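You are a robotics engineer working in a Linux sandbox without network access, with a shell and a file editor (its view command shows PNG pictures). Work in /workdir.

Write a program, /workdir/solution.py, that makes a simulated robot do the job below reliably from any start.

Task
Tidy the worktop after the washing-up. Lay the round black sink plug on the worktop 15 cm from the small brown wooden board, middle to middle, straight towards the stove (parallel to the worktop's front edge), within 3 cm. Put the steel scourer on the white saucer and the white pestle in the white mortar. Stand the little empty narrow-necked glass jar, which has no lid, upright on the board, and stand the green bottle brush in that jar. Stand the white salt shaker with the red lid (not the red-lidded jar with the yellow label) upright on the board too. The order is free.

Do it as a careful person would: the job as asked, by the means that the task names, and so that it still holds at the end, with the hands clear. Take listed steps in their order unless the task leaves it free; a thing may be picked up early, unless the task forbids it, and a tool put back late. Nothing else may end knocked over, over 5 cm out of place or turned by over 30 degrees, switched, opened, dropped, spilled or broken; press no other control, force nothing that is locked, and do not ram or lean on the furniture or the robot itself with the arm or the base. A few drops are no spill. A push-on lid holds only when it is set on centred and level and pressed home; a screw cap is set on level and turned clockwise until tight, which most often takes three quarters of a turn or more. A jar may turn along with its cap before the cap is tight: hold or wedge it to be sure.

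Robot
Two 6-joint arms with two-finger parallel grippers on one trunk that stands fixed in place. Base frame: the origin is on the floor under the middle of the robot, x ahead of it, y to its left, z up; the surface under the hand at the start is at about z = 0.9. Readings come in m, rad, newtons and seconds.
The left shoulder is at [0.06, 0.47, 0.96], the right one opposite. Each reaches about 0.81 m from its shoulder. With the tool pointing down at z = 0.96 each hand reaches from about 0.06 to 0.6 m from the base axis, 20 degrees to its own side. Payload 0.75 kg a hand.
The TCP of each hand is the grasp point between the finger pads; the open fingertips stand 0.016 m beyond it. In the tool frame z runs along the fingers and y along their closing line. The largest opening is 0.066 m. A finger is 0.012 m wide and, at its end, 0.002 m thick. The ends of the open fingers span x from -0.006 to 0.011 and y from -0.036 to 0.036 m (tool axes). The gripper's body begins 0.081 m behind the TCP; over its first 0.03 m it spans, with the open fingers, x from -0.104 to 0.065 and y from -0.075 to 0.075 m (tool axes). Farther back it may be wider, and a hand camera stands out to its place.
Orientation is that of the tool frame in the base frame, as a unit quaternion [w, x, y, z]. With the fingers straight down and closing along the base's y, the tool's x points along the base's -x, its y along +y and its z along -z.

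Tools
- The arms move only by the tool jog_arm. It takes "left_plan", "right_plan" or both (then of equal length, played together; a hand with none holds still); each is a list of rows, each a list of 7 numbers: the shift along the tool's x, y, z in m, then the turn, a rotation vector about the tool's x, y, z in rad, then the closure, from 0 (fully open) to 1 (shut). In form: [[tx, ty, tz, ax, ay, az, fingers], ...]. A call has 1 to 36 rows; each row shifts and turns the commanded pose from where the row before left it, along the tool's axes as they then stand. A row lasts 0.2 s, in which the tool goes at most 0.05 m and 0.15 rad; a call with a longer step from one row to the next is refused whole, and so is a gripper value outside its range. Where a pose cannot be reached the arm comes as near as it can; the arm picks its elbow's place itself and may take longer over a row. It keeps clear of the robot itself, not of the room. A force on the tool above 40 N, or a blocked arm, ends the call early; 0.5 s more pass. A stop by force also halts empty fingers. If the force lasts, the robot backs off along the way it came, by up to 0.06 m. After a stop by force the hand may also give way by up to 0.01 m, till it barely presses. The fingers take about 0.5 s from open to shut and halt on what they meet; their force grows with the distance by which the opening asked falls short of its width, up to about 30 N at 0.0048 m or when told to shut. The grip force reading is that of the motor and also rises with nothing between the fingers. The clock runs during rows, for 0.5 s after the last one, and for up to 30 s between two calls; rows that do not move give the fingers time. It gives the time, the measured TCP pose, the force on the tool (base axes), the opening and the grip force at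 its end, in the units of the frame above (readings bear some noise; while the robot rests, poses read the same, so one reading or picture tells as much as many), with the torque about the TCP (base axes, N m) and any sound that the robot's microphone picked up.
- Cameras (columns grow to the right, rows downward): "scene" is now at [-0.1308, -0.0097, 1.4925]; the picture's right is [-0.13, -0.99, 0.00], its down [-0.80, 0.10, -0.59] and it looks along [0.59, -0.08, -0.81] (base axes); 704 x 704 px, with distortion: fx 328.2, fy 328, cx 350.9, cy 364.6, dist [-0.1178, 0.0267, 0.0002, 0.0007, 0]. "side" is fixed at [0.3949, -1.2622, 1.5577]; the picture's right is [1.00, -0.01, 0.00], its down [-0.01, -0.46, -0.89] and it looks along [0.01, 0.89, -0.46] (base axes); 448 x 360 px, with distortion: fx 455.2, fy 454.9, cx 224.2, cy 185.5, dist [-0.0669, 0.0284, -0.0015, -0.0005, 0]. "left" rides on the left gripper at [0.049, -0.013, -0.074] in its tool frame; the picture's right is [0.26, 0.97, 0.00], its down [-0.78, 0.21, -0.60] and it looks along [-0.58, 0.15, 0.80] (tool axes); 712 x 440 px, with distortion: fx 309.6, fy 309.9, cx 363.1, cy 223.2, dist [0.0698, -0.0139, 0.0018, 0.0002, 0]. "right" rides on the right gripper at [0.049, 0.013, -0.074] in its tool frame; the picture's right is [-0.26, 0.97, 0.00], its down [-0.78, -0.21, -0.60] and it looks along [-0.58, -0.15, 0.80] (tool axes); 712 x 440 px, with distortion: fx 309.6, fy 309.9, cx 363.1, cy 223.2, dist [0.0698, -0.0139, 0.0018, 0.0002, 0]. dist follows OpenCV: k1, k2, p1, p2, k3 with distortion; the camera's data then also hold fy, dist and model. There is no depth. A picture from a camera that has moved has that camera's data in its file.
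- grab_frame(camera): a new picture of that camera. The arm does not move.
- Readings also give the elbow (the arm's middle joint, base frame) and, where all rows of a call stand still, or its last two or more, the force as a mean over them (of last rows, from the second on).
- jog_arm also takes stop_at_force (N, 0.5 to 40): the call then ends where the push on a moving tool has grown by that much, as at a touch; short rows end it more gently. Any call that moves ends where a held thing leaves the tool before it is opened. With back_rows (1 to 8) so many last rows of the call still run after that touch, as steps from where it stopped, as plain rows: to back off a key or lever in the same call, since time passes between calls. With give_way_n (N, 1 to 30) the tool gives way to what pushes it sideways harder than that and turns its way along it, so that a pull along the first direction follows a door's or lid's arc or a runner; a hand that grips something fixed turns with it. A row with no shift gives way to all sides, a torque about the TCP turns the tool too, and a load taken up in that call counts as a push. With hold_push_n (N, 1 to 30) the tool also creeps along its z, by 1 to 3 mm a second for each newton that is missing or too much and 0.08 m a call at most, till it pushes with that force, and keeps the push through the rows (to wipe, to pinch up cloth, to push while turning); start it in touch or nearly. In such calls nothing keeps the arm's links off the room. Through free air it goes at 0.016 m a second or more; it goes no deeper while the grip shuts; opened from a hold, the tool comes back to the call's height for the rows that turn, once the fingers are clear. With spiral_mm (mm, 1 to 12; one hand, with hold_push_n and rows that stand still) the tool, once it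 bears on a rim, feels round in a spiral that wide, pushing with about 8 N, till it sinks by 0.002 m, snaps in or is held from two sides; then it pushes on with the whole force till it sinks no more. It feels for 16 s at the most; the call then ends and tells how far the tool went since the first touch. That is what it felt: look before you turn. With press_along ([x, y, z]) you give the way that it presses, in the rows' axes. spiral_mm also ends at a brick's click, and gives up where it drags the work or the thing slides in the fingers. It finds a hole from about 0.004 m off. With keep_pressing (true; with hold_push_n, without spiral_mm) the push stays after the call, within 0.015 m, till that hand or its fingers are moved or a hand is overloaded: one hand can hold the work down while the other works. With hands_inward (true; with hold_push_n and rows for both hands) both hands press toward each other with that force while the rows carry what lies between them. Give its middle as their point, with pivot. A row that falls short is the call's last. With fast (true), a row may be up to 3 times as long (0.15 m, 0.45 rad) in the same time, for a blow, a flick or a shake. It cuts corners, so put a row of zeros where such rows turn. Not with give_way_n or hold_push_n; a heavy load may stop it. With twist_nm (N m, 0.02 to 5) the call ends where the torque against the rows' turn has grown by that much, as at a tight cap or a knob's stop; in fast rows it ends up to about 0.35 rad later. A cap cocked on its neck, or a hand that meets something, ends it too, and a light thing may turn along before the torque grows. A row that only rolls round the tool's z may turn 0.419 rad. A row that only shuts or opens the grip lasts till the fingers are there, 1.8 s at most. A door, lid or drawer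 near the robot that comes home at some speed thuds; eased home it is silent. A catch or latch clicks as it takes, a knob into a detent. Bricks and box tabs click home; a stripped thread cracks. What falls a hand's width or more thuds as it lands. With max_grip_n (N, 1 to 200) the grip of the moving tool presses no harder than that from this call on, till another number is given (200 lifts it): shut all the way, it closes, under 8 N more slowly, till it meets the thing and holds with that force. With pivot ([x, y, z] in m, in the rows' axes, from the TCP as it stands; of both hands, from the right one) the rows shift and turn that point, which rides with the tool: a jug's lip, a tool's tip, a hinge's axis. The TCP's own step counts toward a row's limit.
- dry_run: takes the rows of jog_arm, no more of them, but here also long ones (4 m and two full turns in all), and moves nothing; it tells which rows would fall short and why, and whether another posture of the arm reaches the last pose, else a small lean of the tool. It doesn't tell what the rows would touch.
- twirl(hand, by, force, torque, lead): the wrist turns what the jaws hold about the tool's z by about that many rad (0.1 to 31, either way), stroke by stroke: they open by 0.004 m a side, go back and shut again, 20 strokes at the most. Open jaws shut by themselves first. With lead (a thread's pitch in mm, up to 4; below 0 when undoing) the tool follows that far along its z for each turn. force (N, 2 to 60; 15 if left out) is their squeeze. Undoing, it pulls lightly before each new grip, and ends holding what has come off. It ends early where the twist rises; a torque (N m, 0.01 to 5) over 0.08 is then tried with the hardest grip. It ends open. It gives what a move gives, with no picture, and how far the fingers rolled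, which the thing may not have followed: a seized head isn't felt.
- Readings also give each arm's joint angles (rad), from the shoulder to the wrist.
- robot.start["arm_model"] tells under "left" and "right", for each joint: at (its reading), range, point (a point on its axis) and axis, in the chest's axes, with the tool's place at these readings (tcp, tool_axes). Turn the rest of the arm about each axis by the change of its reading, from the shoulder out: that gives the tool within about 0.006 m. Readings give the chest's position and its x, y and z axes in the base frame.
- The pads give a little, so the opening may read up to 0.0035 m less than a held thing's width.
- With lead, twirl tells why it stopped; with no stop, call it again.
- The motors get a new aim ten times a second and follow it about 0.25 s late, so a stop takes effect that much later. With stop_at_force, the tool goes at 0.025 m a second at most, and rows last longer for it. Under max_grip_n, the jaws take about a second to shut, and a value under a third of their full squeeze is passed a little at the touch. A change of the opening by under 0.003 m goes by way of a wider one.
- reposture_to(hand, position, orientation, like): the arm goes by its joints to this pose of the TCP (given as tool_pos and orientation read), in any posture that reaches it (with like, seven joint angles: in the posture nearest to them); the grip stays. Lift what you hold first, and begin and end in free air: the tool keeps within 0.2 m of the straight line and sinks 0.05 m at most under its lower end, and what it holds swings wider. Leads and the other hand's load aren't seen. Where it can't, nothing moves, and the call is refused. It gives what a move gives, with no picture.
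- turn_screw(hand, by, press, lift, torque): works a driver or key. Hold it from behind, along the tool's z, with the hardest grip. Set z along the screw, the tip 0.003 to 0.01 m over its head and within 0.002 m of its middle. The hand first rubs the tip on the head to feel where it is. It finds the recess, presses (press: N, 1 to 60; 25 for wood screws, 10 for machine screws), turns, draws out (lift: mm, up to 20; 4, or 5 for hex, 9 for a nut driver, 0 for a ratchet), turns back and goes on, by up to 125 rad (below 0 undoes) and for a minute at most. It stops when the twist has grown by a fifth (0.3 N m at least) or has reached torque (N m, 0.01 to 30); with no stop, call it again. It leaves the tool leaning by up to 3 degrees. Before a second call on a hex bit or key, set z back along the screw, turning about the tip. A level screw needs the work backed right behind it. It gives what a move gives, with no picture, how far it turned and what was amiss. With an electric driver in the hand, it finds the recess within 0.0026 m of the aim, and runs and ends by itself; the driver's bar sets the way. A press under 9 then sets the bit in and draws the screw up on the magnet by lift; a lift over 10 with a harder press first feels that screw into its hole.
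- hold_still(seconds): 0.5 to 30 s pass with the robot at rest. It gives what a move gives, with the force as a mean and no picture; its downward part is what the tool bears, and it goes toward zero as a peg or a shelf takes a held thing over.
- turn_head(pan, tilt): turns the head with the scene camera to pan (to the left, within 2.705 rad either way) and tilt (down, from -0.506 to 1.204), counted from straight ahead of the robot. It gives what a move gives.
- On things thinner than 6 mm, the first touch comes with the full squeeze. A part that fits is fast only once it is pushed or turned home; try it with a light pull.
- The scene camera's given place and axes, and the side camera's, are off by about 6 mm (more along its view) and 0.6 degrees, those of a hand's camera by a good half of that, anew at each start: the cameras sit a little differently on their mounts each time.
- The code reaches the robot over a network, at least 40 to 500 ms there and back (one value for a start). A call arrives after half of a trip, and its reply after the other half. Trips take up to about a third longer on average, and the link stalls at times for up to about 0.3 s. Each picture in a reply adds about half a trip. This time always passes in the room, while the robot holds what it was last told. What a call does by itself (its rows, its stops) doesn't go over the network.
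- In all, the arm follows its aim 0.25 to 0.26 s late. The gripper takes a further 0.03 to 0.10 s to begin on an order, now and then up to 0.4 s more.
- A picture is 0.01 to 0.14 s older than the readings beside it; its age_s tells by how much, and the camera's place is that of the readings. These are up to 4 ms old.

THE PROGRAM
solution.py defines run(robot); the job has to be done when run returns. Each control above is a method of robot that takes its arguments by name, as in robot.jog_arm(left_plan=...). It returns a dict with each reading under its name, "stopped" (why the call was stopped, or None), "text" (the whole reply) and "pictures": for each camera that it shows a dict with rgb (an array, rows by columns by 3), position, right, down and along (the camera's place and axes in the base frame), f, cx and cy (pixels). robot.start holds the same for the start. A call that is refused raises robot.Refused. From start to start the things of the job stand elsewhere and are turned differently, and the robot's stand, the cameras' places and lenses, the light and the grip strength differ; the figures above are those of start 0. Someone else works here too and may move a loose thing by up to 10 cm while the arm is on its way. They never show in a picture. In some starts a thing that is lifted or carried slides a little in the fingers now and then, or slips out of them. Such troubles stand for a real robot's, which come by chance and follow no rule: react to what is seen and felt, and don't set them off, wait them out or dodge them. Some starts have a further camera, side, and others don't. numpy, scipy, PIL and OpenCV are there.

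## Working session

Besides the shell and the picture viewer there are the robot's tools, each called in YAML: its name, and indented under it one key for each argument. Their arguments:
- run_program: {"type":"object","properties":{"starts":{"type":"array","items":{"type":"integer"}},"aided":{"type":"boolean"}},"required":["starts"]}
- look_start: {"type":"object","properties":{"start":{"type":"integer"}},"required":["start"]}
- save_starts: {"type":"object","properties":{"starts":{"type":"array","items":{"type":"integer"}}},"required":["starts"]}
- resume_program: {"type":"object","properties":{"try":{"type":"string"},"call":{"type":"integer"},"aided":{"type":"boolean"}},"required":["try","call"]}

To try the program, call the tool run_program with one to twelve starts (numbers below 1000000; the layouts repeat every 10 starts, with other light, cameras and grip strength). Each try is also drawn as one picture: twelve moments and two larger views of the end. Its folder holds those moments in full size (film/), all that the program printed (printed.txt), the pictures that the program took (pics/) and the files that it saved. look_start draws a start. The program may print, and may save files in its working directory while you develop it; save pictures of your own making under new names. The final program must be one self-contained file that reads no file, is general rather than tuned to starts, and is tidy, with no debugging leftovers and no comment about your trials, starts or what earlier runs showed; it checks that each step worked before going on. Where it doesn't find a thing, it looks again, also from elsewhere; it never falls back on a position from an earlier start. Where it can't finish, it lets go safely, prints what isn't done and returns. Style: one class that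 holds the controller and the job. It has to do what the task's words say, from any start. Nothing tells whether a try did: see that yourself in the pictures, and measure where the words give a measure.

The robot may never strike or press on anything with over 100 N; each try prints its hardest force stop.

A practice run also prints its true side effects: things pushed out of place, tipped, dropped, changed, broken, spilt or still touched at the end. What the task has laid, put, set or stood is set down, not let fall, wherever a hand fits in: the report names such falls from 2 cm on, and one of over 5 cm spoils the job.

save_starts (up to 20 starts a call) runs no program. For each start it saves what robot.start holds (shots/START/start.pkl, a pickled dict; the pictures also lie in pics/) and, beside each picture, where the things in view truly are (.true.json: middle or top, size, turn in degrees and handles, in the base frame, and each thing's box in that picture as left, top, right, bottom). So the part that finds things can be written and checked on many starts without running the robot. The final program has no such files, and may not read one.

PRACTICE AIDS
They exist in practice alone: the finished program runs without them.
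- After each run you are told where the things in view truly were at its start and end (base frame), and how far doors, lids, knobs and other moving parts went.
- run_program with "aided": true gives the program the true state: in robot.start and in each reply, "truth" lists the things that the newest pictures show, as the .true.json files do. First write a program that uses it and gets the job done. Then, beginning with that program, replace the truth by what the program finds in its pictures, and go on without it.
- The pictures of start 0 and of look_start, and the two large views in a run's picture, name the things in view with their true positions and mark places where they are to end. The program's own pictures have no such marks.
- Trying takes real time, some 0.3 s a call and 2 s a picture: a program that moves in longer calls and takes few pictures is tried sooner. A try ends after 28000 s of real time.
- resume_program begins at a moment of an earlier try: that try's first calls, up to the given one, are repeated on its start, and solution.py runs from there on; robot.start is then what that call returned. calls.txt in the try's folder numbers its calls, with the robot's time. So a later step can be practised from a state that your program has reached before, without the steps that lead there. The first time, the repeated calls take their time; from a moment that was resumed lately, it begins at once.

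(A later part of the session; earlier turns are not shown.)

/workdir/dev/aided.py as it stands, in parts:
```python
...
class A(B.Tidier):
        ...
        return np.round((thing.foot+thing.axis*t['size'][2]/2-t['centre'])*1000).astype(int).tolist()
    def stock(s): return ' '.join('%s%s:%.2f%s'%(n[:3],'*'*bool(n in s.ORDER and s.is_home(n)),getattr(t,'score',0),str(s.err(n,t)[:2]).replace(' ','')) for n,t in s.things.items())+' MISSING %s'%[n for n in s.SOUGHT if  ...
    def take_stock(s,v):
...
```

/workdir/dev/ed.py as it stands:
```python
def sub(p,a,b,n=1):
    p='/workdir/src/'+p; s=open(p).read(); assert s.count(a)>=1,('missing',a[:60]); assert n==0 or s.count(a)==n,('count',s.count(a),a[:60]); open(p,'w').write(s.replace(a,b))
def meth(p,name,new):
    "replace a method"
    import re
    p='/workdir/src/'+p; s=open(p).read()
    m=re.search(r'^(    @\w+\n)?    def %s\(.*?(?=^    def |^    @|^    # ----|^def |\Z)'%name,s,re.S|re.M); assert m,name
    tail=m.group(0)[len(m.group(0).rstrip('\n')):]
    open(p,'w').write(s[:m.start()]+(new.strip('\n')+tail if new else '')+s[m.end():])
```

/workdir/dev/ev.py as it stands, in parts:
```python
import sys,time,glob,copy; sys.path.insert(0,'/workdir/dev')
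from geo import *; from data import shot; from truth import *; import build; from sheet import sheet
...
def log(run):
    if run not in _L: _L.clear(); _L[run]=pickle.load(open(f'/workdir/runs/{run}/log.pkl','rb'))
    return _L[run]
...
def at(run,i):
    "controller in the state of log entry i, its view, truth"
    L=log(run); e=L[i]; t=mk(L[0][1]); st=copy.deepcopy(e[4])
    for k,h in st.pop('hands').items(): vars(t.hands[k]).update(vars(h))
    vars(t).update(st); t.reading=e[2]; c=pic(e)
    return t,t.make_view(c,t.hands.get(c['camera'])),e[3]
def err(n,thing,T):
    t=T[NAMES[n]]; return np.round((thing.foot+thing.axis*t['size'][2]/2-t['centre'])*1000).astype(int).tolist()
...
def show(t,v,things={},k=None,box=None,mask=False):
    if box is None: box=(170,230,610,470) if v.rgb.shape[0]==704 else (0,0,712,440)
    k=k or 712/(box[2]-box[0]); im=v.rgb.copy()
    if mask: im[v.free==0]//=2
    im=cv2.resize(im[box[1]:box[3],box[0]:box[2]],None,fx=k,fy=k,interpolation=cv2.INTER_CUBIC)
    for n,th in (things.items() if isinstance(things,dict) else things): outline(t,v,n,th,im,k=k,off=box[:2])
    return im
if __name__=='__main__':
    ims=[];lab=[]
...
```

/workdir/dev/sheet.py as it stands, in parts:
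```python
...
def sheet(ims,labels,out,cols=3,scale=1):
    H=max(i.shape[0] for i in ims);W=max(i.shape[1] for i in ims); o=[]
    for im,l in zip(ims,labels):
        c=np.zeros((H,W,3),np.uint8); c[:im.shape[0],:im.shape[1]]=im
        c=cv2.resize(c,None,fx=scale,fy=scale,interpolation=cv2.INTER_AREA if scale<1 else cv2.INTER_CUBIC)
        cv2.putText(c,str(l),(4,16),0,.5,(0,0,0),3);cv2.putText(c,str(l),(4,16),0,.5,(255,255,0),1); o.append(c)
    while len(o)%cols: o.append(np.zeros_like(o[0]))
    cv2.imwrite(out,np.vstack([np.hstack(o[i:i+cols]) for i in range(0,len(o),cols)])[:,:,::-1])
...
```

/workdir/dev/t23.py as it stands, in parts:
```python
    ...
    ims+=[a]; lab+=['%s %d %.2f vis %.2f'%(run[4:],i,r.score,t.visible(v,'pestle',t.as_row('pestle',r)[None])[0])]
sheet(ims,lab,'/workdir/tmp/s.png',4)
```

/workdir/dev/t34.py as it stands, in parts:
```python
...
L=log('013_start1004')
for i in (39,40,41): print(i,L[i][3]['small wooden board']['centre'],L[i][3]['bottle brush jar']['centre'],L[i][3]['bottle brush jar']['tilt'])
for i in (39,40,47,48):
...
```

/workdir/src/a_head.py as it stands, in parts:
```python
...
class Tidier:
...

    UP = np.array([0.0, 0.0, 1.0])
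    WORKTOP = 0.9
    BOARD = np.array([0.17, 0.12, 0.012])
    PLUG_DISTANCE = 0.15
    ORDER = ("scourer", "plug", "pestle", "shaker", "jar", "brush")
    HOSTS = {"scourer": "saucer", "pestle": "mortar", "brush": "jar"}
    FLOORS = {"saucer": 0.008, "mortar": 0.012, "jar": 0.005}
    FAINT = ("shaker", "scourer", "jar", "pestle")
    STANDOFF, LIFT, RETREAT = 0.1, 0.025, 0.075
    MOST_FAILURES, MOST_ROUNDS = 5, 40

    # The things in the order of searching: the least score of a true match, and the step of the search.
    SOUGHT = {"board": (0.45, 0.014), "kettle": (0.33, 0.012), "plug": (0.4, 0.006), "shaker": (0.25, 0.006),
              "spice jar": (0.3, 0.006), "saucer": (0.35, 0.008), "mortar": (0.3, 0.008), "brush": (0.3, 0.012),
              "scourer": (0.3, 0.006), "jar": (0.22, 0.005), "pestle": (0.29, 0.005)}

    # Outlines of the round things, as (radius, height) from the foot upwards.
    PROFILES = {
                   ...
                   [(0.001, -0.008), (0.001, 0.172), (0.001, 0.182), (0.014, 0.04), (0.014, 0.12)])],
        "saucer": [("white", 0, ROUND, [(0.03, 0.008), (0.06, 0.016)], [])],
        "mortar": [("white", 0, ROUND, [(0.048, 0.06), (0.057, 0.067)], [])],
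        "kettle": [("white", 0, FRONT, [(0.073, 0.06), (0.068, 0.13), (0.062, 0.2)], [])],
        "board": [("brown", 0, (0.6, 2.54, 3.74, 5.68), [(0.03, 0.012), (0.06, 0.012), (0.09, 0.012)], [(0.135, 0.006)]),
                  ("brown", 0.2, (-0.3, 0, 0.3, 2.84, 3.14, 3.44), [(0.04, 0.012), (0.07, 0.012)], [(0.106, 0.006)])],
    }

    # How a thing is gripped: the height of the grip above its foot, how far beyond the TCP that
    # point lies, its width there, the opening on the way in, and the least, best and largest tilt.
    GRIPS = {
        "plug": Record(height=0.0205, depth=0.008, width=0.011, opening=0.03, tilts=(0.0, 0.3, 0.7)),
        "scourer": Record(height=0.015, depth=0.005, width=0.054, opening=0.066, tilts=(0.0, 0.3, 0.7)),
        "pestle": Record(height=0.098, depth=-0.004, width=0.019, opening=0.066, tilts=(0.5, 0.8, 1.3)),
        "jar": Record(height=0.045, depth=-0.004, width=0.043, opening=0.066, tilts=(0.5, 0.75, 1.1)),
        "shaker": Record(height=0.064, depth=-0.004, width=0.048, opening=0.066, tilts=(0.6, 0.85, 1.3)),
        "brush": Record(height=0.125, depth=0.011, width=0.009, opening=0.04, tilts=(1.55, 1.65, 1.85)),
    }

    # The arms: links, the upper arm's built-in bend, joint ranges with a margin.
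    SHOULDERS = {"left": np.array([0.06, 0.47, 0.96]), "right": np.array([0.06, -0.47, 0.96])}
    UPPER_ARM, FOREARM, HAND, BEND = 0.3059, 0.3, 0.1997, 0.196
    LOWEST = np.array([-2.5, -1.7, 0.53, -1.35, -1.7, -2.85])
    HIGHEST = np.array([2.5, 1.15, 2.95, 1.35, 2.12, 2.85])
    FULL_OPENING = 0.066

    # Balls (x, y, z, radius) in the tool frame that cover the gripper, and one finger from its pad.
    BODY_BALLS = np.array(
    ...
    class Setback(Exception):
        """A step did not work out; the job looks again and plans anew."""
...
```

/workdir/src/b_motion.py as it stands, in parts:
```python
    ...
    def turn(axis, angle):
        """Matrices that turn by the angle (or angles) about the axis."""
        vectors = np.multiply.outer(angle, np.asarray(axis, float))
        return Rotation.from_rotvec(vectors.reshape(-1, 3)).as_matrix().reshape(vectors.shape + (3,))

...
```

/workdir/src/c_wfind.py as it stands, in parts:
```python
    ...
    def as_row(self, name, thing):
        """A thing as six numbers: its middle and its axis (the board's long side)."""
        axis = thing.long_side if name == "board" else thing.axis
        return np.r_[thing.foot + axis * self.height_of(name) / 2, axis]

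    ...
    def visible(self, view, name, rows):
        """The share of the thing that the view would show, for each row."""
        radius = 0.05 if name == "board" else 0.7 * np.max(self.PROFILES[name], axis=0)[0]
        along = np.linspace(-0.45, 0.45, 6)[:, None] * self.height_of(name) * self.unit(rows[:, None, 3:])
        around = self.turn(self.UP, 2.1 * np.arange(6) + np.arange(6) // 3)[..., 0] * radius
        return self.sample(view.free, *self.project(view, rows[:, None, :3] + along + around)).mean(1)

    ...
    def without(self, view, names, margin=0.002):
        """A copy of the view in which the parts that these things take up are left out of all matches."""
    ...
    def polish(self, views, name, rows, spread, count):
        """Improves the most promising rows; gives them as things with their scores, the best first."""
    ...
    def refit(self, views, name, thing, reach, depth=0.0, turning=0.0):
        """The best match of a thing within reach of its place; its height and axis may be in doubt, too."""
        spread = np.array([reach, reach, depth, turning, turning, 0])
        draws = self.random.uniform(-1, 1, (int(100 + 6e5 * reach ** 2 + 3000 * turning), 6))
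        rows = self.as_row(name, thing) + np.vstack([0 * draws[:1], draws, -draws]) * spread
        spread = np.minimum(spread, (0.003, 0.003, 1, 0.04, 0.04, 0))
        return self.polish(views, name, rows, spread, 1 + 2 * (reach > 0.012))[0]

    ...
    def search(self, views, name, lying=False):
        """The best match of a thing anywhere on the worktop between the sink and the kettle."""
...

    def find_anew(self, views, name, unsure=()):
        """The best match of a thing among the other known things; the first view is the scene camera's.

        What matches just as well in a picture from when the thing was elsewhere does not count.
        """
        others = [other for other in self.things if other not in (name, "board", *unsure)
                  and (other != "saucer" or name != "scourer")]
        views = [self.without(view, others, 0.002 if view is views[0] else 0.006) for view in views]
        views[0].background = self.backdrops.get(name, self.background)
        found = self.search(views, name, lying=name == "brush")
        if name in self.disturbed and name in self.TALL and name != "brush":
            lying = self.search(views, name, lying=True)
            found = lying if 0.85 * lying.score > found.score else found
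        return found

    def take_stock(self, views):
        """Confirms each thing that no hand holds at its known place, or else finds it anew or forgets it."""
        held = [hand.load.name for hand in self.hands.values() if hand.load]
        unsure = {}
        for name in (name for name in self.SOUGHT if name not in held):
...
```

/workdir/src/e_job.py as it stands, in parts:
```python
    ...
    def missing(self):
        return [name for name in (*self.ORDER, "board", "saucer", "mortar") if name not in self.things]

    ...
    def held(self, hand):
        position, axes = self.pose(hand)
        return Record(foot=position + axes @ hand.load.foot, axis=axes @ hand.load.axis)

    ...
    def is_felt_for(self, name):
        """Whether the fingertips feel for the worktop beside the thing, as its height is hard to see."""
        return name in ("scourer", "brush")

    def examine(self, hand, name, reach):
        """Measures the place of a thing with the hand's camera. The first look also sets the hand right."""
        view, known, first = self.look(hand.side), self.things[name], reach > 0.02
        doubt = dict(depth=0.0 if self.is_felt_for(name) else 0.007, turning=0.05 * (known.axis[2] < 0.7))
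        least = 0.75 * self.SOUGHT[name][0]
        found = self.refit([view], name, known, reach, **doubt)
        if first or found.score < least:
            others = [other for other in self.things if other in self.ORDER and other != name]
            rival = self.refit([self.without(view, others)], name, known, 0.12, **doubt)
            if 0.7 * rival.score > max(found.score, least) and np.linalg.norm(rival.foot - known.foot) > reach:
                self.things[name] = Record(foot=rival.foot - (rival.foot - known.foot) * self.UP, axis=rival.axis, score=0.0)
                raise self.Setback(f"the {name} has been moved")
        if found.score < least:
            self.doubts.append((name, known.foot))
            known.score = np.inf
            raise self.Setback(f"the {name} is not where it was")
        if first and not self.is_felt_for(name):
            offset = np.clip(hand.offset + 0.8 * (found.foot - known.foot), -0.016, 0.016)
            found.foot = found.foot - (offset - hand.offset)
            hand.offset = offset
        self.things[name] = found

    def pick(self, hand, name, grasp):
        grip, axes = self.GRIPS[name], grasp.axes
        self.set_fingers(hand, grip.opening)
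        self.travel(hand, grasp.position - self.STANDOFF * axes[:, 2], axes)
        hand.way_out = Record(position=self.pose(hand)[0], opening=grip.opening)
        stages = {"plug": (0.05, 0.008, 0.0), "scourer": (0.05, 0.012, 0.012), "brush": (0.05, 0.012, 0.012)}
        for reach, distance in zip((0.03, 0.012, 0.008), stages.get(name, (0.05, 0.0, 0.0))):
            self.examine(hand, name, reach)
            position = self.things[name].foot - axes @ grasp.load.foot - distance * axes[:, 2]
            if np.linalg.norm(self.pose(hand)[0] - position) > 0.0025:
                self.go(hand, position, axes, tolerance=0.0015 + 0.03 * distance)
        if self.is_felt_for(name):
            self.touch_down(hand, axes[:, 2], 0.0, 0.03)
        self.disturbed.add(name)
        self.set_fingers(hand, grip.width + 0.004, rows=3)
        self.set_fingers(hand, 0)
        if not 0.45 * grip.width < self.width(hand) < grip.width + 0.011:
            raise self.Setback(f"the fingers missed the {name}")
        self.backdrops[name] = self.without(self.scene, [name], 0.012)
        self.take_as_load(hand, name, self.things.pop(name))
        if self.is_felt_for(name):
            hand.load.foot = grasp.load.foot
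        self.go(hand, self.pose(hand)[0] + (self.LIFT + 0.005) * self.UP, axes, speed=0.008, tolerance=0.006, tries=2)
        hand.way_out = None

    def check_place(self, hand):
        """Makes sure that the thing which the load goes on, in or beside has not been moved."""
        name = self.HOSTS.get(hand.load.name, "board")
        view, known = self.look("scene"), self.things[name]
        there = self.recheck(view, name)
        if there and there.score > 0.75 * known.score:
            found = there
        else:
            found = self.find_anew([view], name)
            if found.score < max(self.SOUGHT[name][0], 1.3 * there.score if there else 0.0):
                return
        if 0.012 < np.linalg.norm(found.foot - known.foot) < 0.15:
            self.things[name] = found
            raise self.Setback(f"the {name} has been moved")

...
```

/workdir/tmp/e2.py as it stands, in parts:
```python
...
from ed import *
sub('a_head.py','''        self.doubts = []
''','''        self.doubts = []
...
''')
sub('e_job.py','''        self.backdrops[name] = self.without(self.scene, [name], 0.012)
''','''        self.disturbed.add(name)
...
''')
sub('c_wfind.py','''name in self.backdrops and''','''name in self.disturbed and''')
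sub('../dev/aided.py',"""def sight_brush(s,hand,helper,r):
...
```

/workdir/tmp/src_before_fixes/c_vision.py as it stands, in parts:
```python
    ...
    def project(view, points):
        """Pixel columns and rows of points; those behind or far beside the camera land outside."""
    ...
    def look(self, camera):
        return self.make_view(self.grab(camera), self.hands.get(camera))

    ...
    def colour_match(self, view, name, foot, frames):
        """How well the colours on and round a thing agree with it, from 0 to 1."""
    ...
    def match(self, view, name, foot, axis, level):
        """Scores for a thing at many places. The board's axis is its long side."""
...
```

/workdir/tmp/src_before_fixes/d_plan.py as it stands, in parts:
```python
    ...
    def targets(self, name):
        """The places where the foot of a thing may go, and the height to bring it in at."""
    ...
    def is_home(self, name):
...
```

```bash
cd /workdir && cat > tmp/e3.py <<'E'
import sys; sys.path.insert(0,'/workdir/dev')
from ed import *
meth('c_wfind.py','recheck','''
    def fit_in_vessel(self, view, name):
        """The best match of the brush in the jar, or of the pestle that stands or leans in the mortar."""
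        view = self.without(view, ["jar"] if name == "brush" else [])
        view.background = self.backdrops.get(name)
        standing = Record(foot=self.targets(name)[0][0], axis=self.UP)
        standing.score = self.refit([view], name, standing, 0.03, 0.004, 0.25 * (name == "brush")).score
        if name == "brush":
            return standing
        outward = self.turn(self.UP, self.random.uniform(0, 2 * np.pi, 3000))[..., 0]
        scatter = self.random.uniform(-0.01, 0.01, outward.shape) * (1, 1, 0)
        rows = np.c_[standing.foot + 0.042 * self.UP + 0.014 * outward + scatter, 1.6 * outward + self.UP]
        leaning = self.polish([view], name, rows, np.array([0.003, 0.003, 0.002, 0.06, 0.06, 0]), 3)[0]
        leaning.foot = standing.foot
        return max(standing, leaning, key=lambda thing: thing.score)

    def recheck(self, view, name):
        """The match of a thing near its known place, or None if it is hidden."""
        thing = self.things[name]
        if name in self.IN_VESSELS and self.is_home(name):
            return self.fit_in_vessel(view, name)
        view = self.without(view, [other for other in self.things if other not in (name, *self.BASES)
                                   and (name in self.BASES or self.things[other].foot[0] < thing.foot[0])])
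        if self.visible(view, name, self.as_row(name, thing)[None])[0] < 0.3:
            return None
        found = self.refit([view], name, thing, 0.11 if name == "board" else 0.02,
                           turning=0.03 * (name == "board" or thing.axis[2] < 0.7))
        found.score *= self.trust(name, found)
        return found
''')
meth('c_wfind.py','find_anew','''
    def find_anew(self, views, name, unsure=()):
        """The best match of a thing among the other known things; the first view is the scene camera's.

        What matches just as well in a picture from when the thing was elsewhere does not count.
        """
        matches = []
        if name in self.IN_VESSELS and name in self.backdrops and self.HOSTS[name] in self.things:
            matches.append(self.fit_in_vessel(views[0], name))
        others = [other for other in self.things if other not in (name, "board", *unsure)
                  and (other != "saucer" or name != "scourer")]
        views = [self.without(view, others, 0.002 if view is views[0] else 0.006) for view in views]
        views[0].background = self.backdrops.get(name, self.background)
        matches.append(self.search(views, name, lying=name == "brush"))
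        if name in self.disturbed and name in self.TALL and name != "brush":
            matches.append(self.search(views, name, lying=True))
            matches[-1].score *= 0.85
        return max(matches, key=lambda thing: thing.score)
''')
sub('a_head.py','''    FAINT = (''','''    BASES, IN_VESSELS = ("board", "saucer", "mortar"), ("pestle", "brush")
    FAINT = (''')
sub('e_job.py','''(*self.ORDER, "board", "saucer", "mortar")''','''self.ORDER + self.BASES''')
sub('a_head.py','MOST_FAILURES, MOST_ROUNDS = 5, 40','MOST_FAILURES, MOST_ROUNDS = 7, 50')
meth('e_job.py','examine','''
    def examine(self, hand, name, reach):
        """Measures the place of a thing with the hand's camera. The first look also sets the hand right.

        A weak match, or one out of reach, may be another thing or a part of one that has been moved;
        it is believed only when a new survey has found nothing better.
        """
        known, first = self.things[name], reach > 0.02
        trust, felt = self.trust(name, known), self.is_felt_for(name)
        found = self.refit([self.look(hand.side)], name, known, 0.03 if trust == 1 else reach,
                           depth=0.0 if felt else 0.007, turning=0.05 * (known.axis[2] < 0.7))
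        close = np.linalg.norm(found.foot - known.foot) < reach
        least = max(0.75 * self.SOUGHT[name][0], first * trust * self.GRIPS[name].sure)
        if found.score < least or (trust == 1 and not close):
            self.doubts.append((name, known.foot))
            known.score = np.inf
            raise self.Setback(f"the {name} is not where it was")
        if first and close and not felt:
            offset = np.clip(hand.offset + 0.8 * (found.foot - known.foot), -0.016, 0.016)
            found.foot = found.foot - (offset - hand.offset)
            hand.offset = offset
        self.things[name] = found
''')
sub('e_job.py','zip((0.03, 0.012, 0.008),','zip((0.026, 0.014, 0.013),')
s=open('/workdir/src/a_head.py').read()
a=s.index('    # How a thing is gripped'); b=s.index('    # The arms: links')
s=s[:a]+'''    # How a thing is gripped: the height of the grip above its foot, how far beyond the TCP that point lies,
    # its width there, the opening on the way in, the least, best and largest tilt, and the score of a sure match.
    GRIPS = {
        "plug": Record(height=0.0205, depth=0.008, width=0.011, opening=0.03, tilts=(0.0, 0.3, 0.7), sure=0.5),
        "scourer": Record(height=0.015, depth=0.005, width=0.054, opening=0.066, tilts=(0.0, 0.3, 0.7), sure=0.6),
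        "pestle": Record(height=0.098, depth=-0.004, width=0.019, opening=0.066, tilts=(0.5, 0.8, 1.3), sure=0.45),
        "jar": Record(height=0.045, depth=-0.004, width=0.043, opening=0.066, tilts=(0.5, 0.75, 1.1), sure=0.33),
        "shaker": Record(height=0.064, depth=-0.004, width=0.048, opening=0.066, tilts=(0.6, 0.85, 1.3), sure=0.39),
        "brush": Record(height=0.125, depth=0.011, width=0.009, opening=0.04, tilts=(1.55, 1.65, 1.85), sure=0.3),
    }

'''+s[b:]
open('/workdir/src/a_head.py','w').write(s)
E
python3 tmp/e3.py; cat > dev/t21.py <<'E'
# replay of surveys with the backgrounds rebuilt from the log
from ev import *
def stock(t,T): return ' '.join('%s%s:%.2f%s'%(n[:3],'*'*bool(n in t.ORDER and t.is_home(n)),h.score,str(err(n,h,T)[:2]).replace(' ','') if NAMES.get(n) in T else '') for n,h in t.things.items())+str(t.missing())
def backs(run,i):
    L=log(run); t0,v0,_=at(run,7); t0.things=L[10][4]['things']; bg=t0.without(v0,[n for n in t0.ORDER if n in t0.things]); D={}; last=7
    for j in range(8,i):
        e=L[j]
        if e[0].startswith('survey') and e[1]['camera']=='scene': last=j
        if e[0].startswith('extra') and L[j-1][0].startswith('examine') and any(h.load for h in e[4]['hands'].values()): D[e[0].split()[1]]=(last,j-1)
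    for n,(a,b) in D.items():
        t,v,_=at(run,a); t.things=L[b][4]['things']; D[n]=t.without(v,[n],0.012)
    return bg,D
def replay(run,i):
    t,v,T=at(run,i); t.background,t.backdrops=backs(run,i)
    for h in t.things.values():
        if not hasattr(h,'score'): h.score=0.
    return t,v,T
if __name__=='__main__':
  for a in sys.argv[1:]:
    run,idx=a.split(':'); L=log(run)
    if idx=='last': idx=str([j for j,e in enumerate(L) if e[0].startswith('survey') and e[1]['camera']=='scene'][-1])
    for i in map(int,idx.split(',')):
        t,v,T=replay(run,i); c=time.time(); t.take_stock([v]); print(run[4:],i,stock(t,T),t.things['pestle'].axis.round(1) if 'pestle' in t.things else '','%.1f'%(time.time()-c))
E
cd dev; python3 t21.py 011_start8:last 011_start9:last 012_start102:last 012_start108:last 013_start1001:last 013_start2009:last 013_start3008:last 013_start2003:91,last 013_start1004:last 013_start2000:last | cut -c1-250
```

```text
start8 65 boa:0.81[-4,-8] ket:0.46 spi:0.47 sau:0.75[-9,0] mor:0.55[6,3] sco*:0.41[2,4] plu*:0.93[0,-15] pes*:0.68[44,-4] sha*:0.60[4,-12] jar*:0.44[-1,-10] bru*:0.66[3,-6][] [ 0.8 -0.1  0.5] 0.8
start9 65 boa:0.96[1,-1] ket:0.51 spi:0.65 sau:0.74[-5,-8] mor:0.63[-5,-7] sco*:0.57[0,-8] plu*:0.81[1,3] pes*:0.33[-44,2] sha*:0.66[-2,0] jar*:0.43[3,-1] bru*:0.65[-2,3][] [-0.8  0.2  0.5] 0.8
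start102 65 boa:1.01[-3,-5] ket:0.53 spi:0.67 sau:0.69[-12,-13] mor:0.46[-12,-10] sco*:0.51[-10,-9] plu*:0.80[-4,-4] pes*:0.61[-23,-65] jar*:0.61[-2,-5] sha*:0.60[-4,-5] bru*:0.51[2,-1][] [-0.4 -0.8  0.5] 0.8
start108 67 boa:0.97[-3,-7] ket:0.50 spi:0.64 sau:0.81[-2,-13] mor:0.65[-5,-15] sco*:0.55[2,-13] plu*:0.93[-6,-4] pes*:0.36[14,-8] sha*:0.71[-8,-7] jar*:0.36[-2,-8] bru*:0.72[-4,-3][] [0. 0. 1.] 4.2
start1001 85 boa:0.91[6,5] ket:0.45 spi:0.56 sau:0.84[-2,6] mor:0.62[6,10] sco*:0.55[1,9] plu*:0.98[7,1] sha*:0.69[8,3] jar*:0.42[8,3] bru*:0.69[14,3] pes:0.52[-77,55][] [-1. -0.  0.] 0.6
start2009 99 boa:0.99[-3,-5] ket:0.53 spi:0.65 sau:0.81[1,-10] mor:0.58[3,-9] sco*:0.49[3,-6] pes*:0.44[20,-67] plu*:0.88[1,-4] sha*:0.77[2,-5] jar*:0.45[4,-5] bru*:0.45[6,0][] [ 0.  -0.9  0.4] 0.8
start3008 72 boa:0.89[-5,-7] ket:0.48 spi:0.45 sau:0.85[-7,-3] mor:0.55[12,-3] sco*:0.41[-17,-10] plu*:0.94[-5,-11] pes*:0.66[15,-41] sha*:0.69[-2,-8] jar*:0.35[-3,-7] bru*:0.64[-3,-3][] [-0.  -0.8  0.6] 0.9
start2003 91 boa:0.34[-23,0] ket:0.48 spi:0.56 sau:0.65[5,2] mor:0.43[13,2] sco*:0.58[4,-1] plu*:0.94[4,1] pes*:0.54[17,6] sha*:0.41[-23,-5] bru*:0.67[3,0] jar*:0.41[9,1][] [0. 0. 1.] 3.5Traceback (most recent call last):
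  File "/workdir/dev/t21.py", line 22, in <module>
    for i in map(int,idx.split(',')):
             ~~~^^^^^^^^^^^^^^^^^^^^
ValueError: invalid literal for int() with base 10: 'last'
```

```bash
cd /workdir/dev && python3 - <<'E'
from t21 import *
t,v,T=replay('013_start2003',91); print({n:(h.foot.round(3),h.score) for n,h in t.things.items() if n in('board','shaker')},t.things['board'].long_side,T['small wooden board'])
t.take_stock([v]); im=show(t,v,t.things,box=(300,280,480,420),k=5); cv2.imwrite('/workdir/tmp/s.png',im[...,::-1])
E
grep -n "stock\|SETBACK\|PICK" ../runs/013_start1001/dev.txt | sed -n 1,60p | cut -c1-60 | tail -32
```

```text
{'board': (array([0.451, 0.108, 0.9  ]), 0.7387166023254395), 'shaker': (array([0.494, 0.115, 0.912]), 0.6744796633720398)} [ 1.     -0.0096  0.    ] {'name': 'small wooden board', 'centre': [0.474, 0.108, 0.906], 'size': [0.12, 0.17, 0.012], 'yaw': -88.0, 'tilt': 0, 'foot_top_z': [0.9, 0.912]}
4:14 t=29 #7 stock 1 boa:0.96[6,5] ket:0.46 plu:0.96[3,5] sh
5:20 t=46 #9 stock 3 boa:0.96[6,5] ket:0.46 plu:0.96[3,5] sp
6:20 t=46 PICK scourer left tilt 0.30 cost 0.0 [423.1, 101.2
16:80 t=120 #17 stock 1 boa:0.96[6,5] ket:0.46 plu:0.97[3,5]
17:80 t=120 PICK plug right tilt 0.40 cost 0.1 [311.0, 102.4
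26:122 t=172 #25 stock 1 boa:0.96[6,5] ket:0.45 spi:0.59 sau
27:122 t=172 PICK pestle left tilt 0.80 cost 0.0 [541.2, 230
36:165 t=224 #33 stock 1 boa:0.96[6,5] ket:0.45 spi:0.58 sau
37:165 t=224 PICK shaker left tilt 0.90 cost 0.1 [551.0, 107
44:183 t=251 SETBACK let fall for practice
46:184 t=251 #38 stock 1 boa:0.76[7,4] ket:0.44 spi:0.49 sau
51:199 t=272 #42 stock 1 boa:0.86[6,6] ket:0.45 spi:0.58 sau
52:199 t=272 PICK jar left tilt 0.80 cost 0.1 [649.8, 113.4,
59:215 t=294 SETBACK let fall for practice
61:216 t=294 #47 stock 1 boa:0.93[5,5] ket:0.45 spi:0.57 sau
66:237 t=330 #51 stock 1 boa:0.90[6,4] ket:0.45 spi:0.56 sau
67:237 t=330 PICK brush right tilt 1.85 cost 1.4 [345.5, -24
75:265 t=371 SETBACK let fall for practice
77:267 t=376 #56 stock 1 boa:0.91[6,5] ket:0.45 spi:0.55 sau
78:267 t=376 PICK brush right tilt 1.85 cost 0.3 [262.8, -22
92:338 t=477 #72 stock 1 boa:0.91[6,5] ket:0.46 spi:0.57 sau
93:339 t=477 #73 stock 1 boa:0.90[6,4] ket:0.46 spi:0.57 sau
94:346 t=503 #75 stock 3 boa:0.90[6,4] ket:0.46 spi:0.57 sau
95:346 t=503 PICK pestle left tilt 1.00 cost 0.9 [514.3, 503
96:349 t=521 SETBACK the pestle has been moved
99:353 t=532 #77 stock 1 boa:0.89[6,4] ket:0.46 spi:0.57 sau
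100:353 t=532 PICK pestle left tilt 1.00 cost 0.4 [538.7, 44
105:363 t=550 SETBACK the left arm was stopped: stopped in r
107:367 t=562 #81 stock 1 boa:0.90[6,4] ket:0.46 spi:0.57 sa
108:367 t=562 PICK pestle left tilt 1.00 cost 1.1 [540.4, 44
112:381 t=584 SETBACK the fingers missed the pestle
114:385 t=597 #85 stock 1 boa:0.91[6,5] ket:0.45 spi:0.56 sa
```

View /workdir/tmp/s.png

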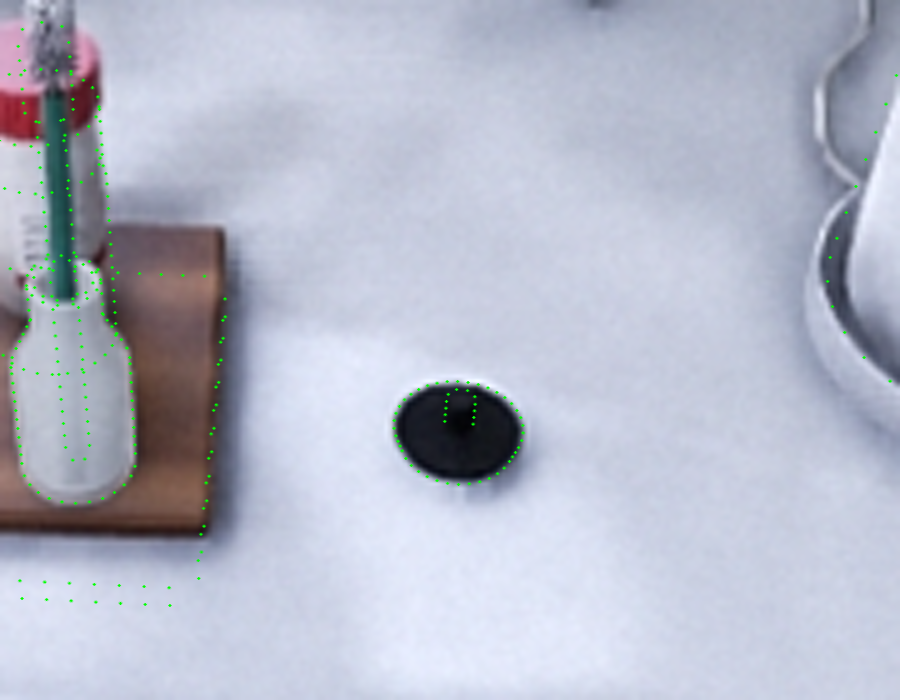

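```bash
cd /workdir/dev && python3 - <<'E'
from t21 import *
t,v,T=replay('013_start2003',91); print(t.doubts)
for k in range(3):
    f=t.recheck(v,'board'); print(f.score,err('board',f,T))
vv=t.without(v,[n for n in t.things if n not in t.BASES])
b=t.things['board']; b.foot=b.foot+(0.03,0,0)
for k in range(2):
    f=t.refit([vv],'board',b,0.01,turning=.03); print(f.score,err('board',f,T))
f=t.refit([v],'board',b,0.01,turning=.03); print(f.score,err('board',f,T))
row=t.as_row('board',f)[None]; ax=np.float32(row[:,3:]); fr=np.float32(np.stack([ax,np.cross(UP,ax),0*ax+UP],1))
print(t.colour_match(vv,'board',np.float32(row[:,:3]),fr),t.colour_match(v,'board',np.float32(row[:,:3]),fr))
E
```

```text
[]
0.33805716037750244 [7, -2, 0]
0.3464467227458954 [8, -1, 0]
0.3639690577983856 [-3, 2, 0]
0.40139666199684143 [7, 4, 0]
0.3133637309074402 [-4, -1, 0]
0.12050887197256088 [-1, -3, 0]
[0.652] [0.3282]
```

```bash
cd /workdir && grep -n "brush\|sight\|touch" runs/013_start2003/dev.txt | sed -n 1,40p | grep -A14 "PICK brush" | cut -c1-190 | head -24; grep -A14 "PICK brush" runs/012_start103/dev.txt | cut -c1-190
```

```text
76:293 t=349 PICK brush right tilt 1.65 cost 0.0 [335.7, -94.1, 904.5]
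77:296 t=357 SETBACK the brush has been moved
78:296 t=357 #60  examine brush 0.00 err [9, -103, -3] in tool [-96.1, 62.8, 122.1]
81:300 t=365 PICK brush right tilt 1.85 cost 1.9 [391.6, -96.4, 904.5]
82:303 t=372 #62  examine brush 0.53 err [9, -6, -3] in tool [1.5, 6.7, 113.1]
83:307 t=376 #63  examine brush 0.51 err [6, -8, -3] in tool [-2.9, -1.5, 59.7]
84:310 t=378 #64  examine brush 0.51 err [5, -6, -3] in tool [2.8, -0.6, 24.1]
87:324 t=391 PUT brush True cost 1.4 [419.1, 82.6, 917.0]
88:333 t=409 #68  sight tip-mouth [54.0, -16.1, 20.1] axis [-0.123  0.071  0.99 ] mid-jar [42.4, -9.3, 206.2] true [34.0, -4.0, 210.0] 2
89:338 t=414 #70  sight tip-mouth [-17.0, 11.6, 22.1] axis [ 0.114 -0.075  0.991] mid-jar [-6.2, 4.6, 208.2] true [-8.0, 6.0, 216.0] 7
90:341 t=415 #72  sight tip-mouth [6.0, -6.0, 24.1] axis [-0.047  0.038  0.998] mid-jar [1.5, -2.4, 211.0] true [-3.0, 2.0, 212.0] 1
91:346 t=419 #74  sight tip-mouth [-0.2, -0.1, 30.5] axis [-0.056  0.028  0.998] mid-jar [-5.6, 2.6, 217.3] true [-12.0, 8.0, 218.0] 1
92:351 t=422 #76  sight tip-mouth [0.3, 1.7, 19.9] axis [-0.06   0.017  0.998] mid-jar [-5.4, 3.4, 206.7] true [-10.0, 8.0, 208.0] 2
93:353 t=422 #78  sight tip-mouth [-0.6, 2.4, 19.8] axis [-0.056  0.015  0.998] mid-jar [-5.9, 3.8, 206.7] true [-10.0, 8.0, 208.0] 2
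94:358 t=427 #80  sight tip-mouth [-1.8, -0.2, 5.8] axis [-0.044  0.017  0.999] mid-jar [-5.9, 1.4, 192.7] true [-9.0, 5.0, 193.0] 1
96:370 t=441 #81   touch width 0.0078 truth [0.413, 0.09, 1.042] 7 err [8, -7, -56]
106:415 t=508 #89   touch width 0.0391 truth [0.417, 0.099, 0.959] 2 err [-9, 11, 8]
108:421 t=519 #91 stock 1 boa:0.40[-23,0] ket:0.48 spi:0.56 sau:0.65[5,2] mor:0.43[13,2] sco*:0.58[4,-1] plu*:0.94[4,1] pes*:0.64[17,7] sha*:0.41[-23,-5] jar*:0.41[9,1] MISSING ['brush']
228 t=370 PICK brush right tilt 1.85 cost 1.6 [397.1, -89.6, 904.5]
231 t=379 #50  examine brush 0.42 err [7, 1, -3] in tool [-3.4, -3.9, 108.0]
234 t=382 #51  examine brush 0.51 err [5, -3, -3] in tool [-5.4, -2.0, 62.0]
238 t=387 #52  examine brush 0.49 err [4, -1, -3] in tool [2.7, -3.7, 23.7]
248 t=400    steps [0.2, 1.4, 0.5, -0.1, 0.0, -0.1, 0.3] F [4, -2, -4, -12, -18, -21, -23, 2]
253 t=406 #53   picked width 0.0079 truth [0.387, -0.19, 0.929] 88 err [3, 2, 4]
253 t=406 PUT brush True cost 1.3 [409.5, 89.7, 917.0]
261 t=425 #56  sight tip-mouth [45.0, -9.7, 24.2] axis [-0.046  0.027  0.999] mid-jar [40.6, -7.1, 211.0] true [35.0, -6.0, 211.0] 1
266 t=432 #58  sight tip-mouth [-2.9, 4.1, 16.8] axis [-0.042  0.017  0.999] mid-jar [-6.8, 5.7, 203.7] true [-10.0, 7.0, 206.0] 1
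271 t=438 #60  sight tip-mouth [0.8, -1.5, 24.3] axis [-0.05   0.021  0.999] mid-jar [-3.9, 0.5, 211.2] true [-8.0, 2.0, 212.0] 1
273 t=438 #62  sight tip-mouth [1.8, -3.0, 25.6] axis [-0.053  0.026  0.998] mid-jar [-3.3, -0.5, 212.4] true [-8.0, 2.0, 213.0] 1
278 t=446 #64  sight tip-mouth [-5.7, 3.0, 12.6] axis [-0.02   0.004  1.   ] mid-jar [-7.6, 3.4, 199.5] true [-10.0, 3.0, 198.0] 1
282 t=450 #66  sight tip-mouth [2.3, -1.5, 6.0] axis [-0.025  0.007  1.   ] mid-jar [-0.1, -0.9, 193.0] true [-4.0, 0.0, 193.0] 1
287 t=455 #68  sight tip-mouth [0.5, -3.5, 0.7] axis [-0.034  0.043  0.998] mid-jar [-2.8, 0.7, 187.6] true [-7.0, 3.0, 189.0] 1
291 t=460 #70  sight tip-mouth [-3.5, 3.7, 7.8] axis [-0.016  0.027  1.   ] mid-jar [-5.0, 6.2, 194.7] true [-9.0, 8.0, 195.0] 1
```

```bash
cd /workdir/dev && python3 - <<'E'
from ev import *
ims=[];lab=[]
for run,idx in (('013_start2003',(79,80,81)),('012_start103',(69,70,71))):
    for i in idx:
        t,v,T=at(run,i); hand=[h for h in t.hands.values() if h.load][0]; th={'brush':t.held(hand),'jar':t.things['jar']}
        if v.rgb.shape[0]==704:
            u,w=t.project(v,t.things['jar'].foot+.13*UP); u,w=int(u),int(w); im=show(t,v,{},box=(u-97,w-60,u+97,w+60))
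        else: im=show(t,v,{})
        ims.append(im); lab.append(f'{run} {i}')
sheet(ims,lab,'/workdir/tmp/s.png',3)
E
```

```text
(no output)
```

View /workdir/tmp/s.png

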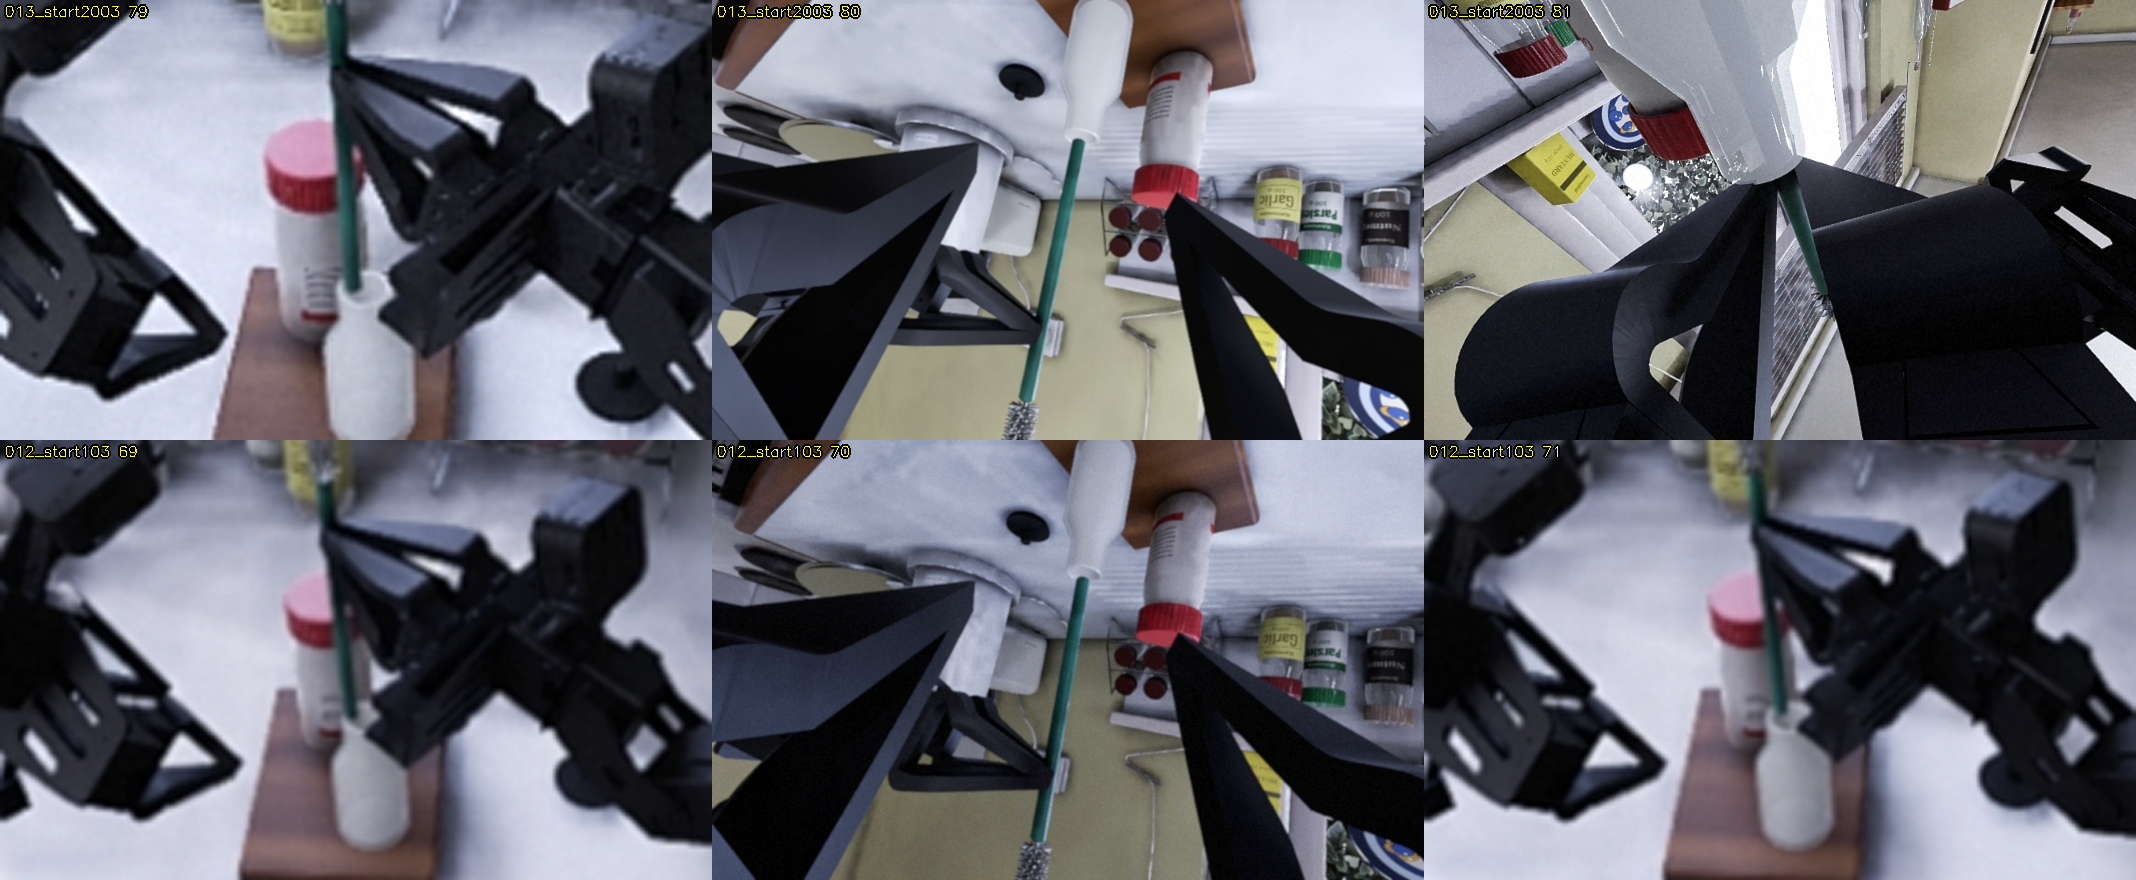

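```bash
cd /workdir/dev && cat > t37.py <<'E'
from ev import *
ims=[];lab=[]
for a in sys.argv[1:]:
    run,i=a.split(':'); i=int(i)
    t,v2,T=at(run,i); _,v1,_=at(run,i-1); hand=[h for h in t.hands.values() if h.load][0]; jar=t.things['jar']; views=[v1,v2]; seens=[]
    for view in views:
        seen=t.refit([view],'jar',jar,0.022,turning=0.04); d=jar.foot-seen.foot+.092*(jar.axis-seen.axis); print(a,'jar',round(seen.score,2),(d*1000).round(1),seen.axis.round(3))
        view.position=view.position+d; seens.append(Record(foot=seen.foot+d,axis=seen.axis))
    b=t.refit(views,'brush',t.held(hand),.015,.006,.12); print(' brush',round(b.score,2),((b.foot-jar.foot-.092*UP)*1000).round(1),b.axis.round(3))
    for v,s in zip(views,seens):
        u,w=t.project(v,jar.foot+.13*UP); u,w=int(u),int(w); r=(40,60) if v is v1 else (120,180)
        w=max(w,r[1]); ims.append(show(t,v,{'jar':s,'brush':b},box=(u-r[0],w-r[1],u+r[0],w+r[1]),k=420/(2*r[0]),mask=True)); lab.append(a)
sheet(ims,lab,'/workdir/tmp/s.png',4)
E
python3 t37.py 013_start2003:80 012_start103:70
```

```text
013_start2003:80 jar 0.45 [ 1.  -0.4  0. ] [-0.019  0.004  1.   ]
013_start2003:80 jar 0.39 [-11.9  -3.8   0.4] [ 0.095 -0.09   0.991]
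 brush 0.47 [-2.6  1.7  5.4] [-0.036  0.006  0.999]
012_start103:70 jar 0.5 [ 8.  -1.1  0.3] [-0.121 -0.003  0.993]
012_start103:70 jar 0.49 [-16.4  -3.5   0.4] [ 0.109 -0.08   0.991]
 brush 0.39 [-3.5  3.7  7.8] [-0.016  0.026  1.   ]
```

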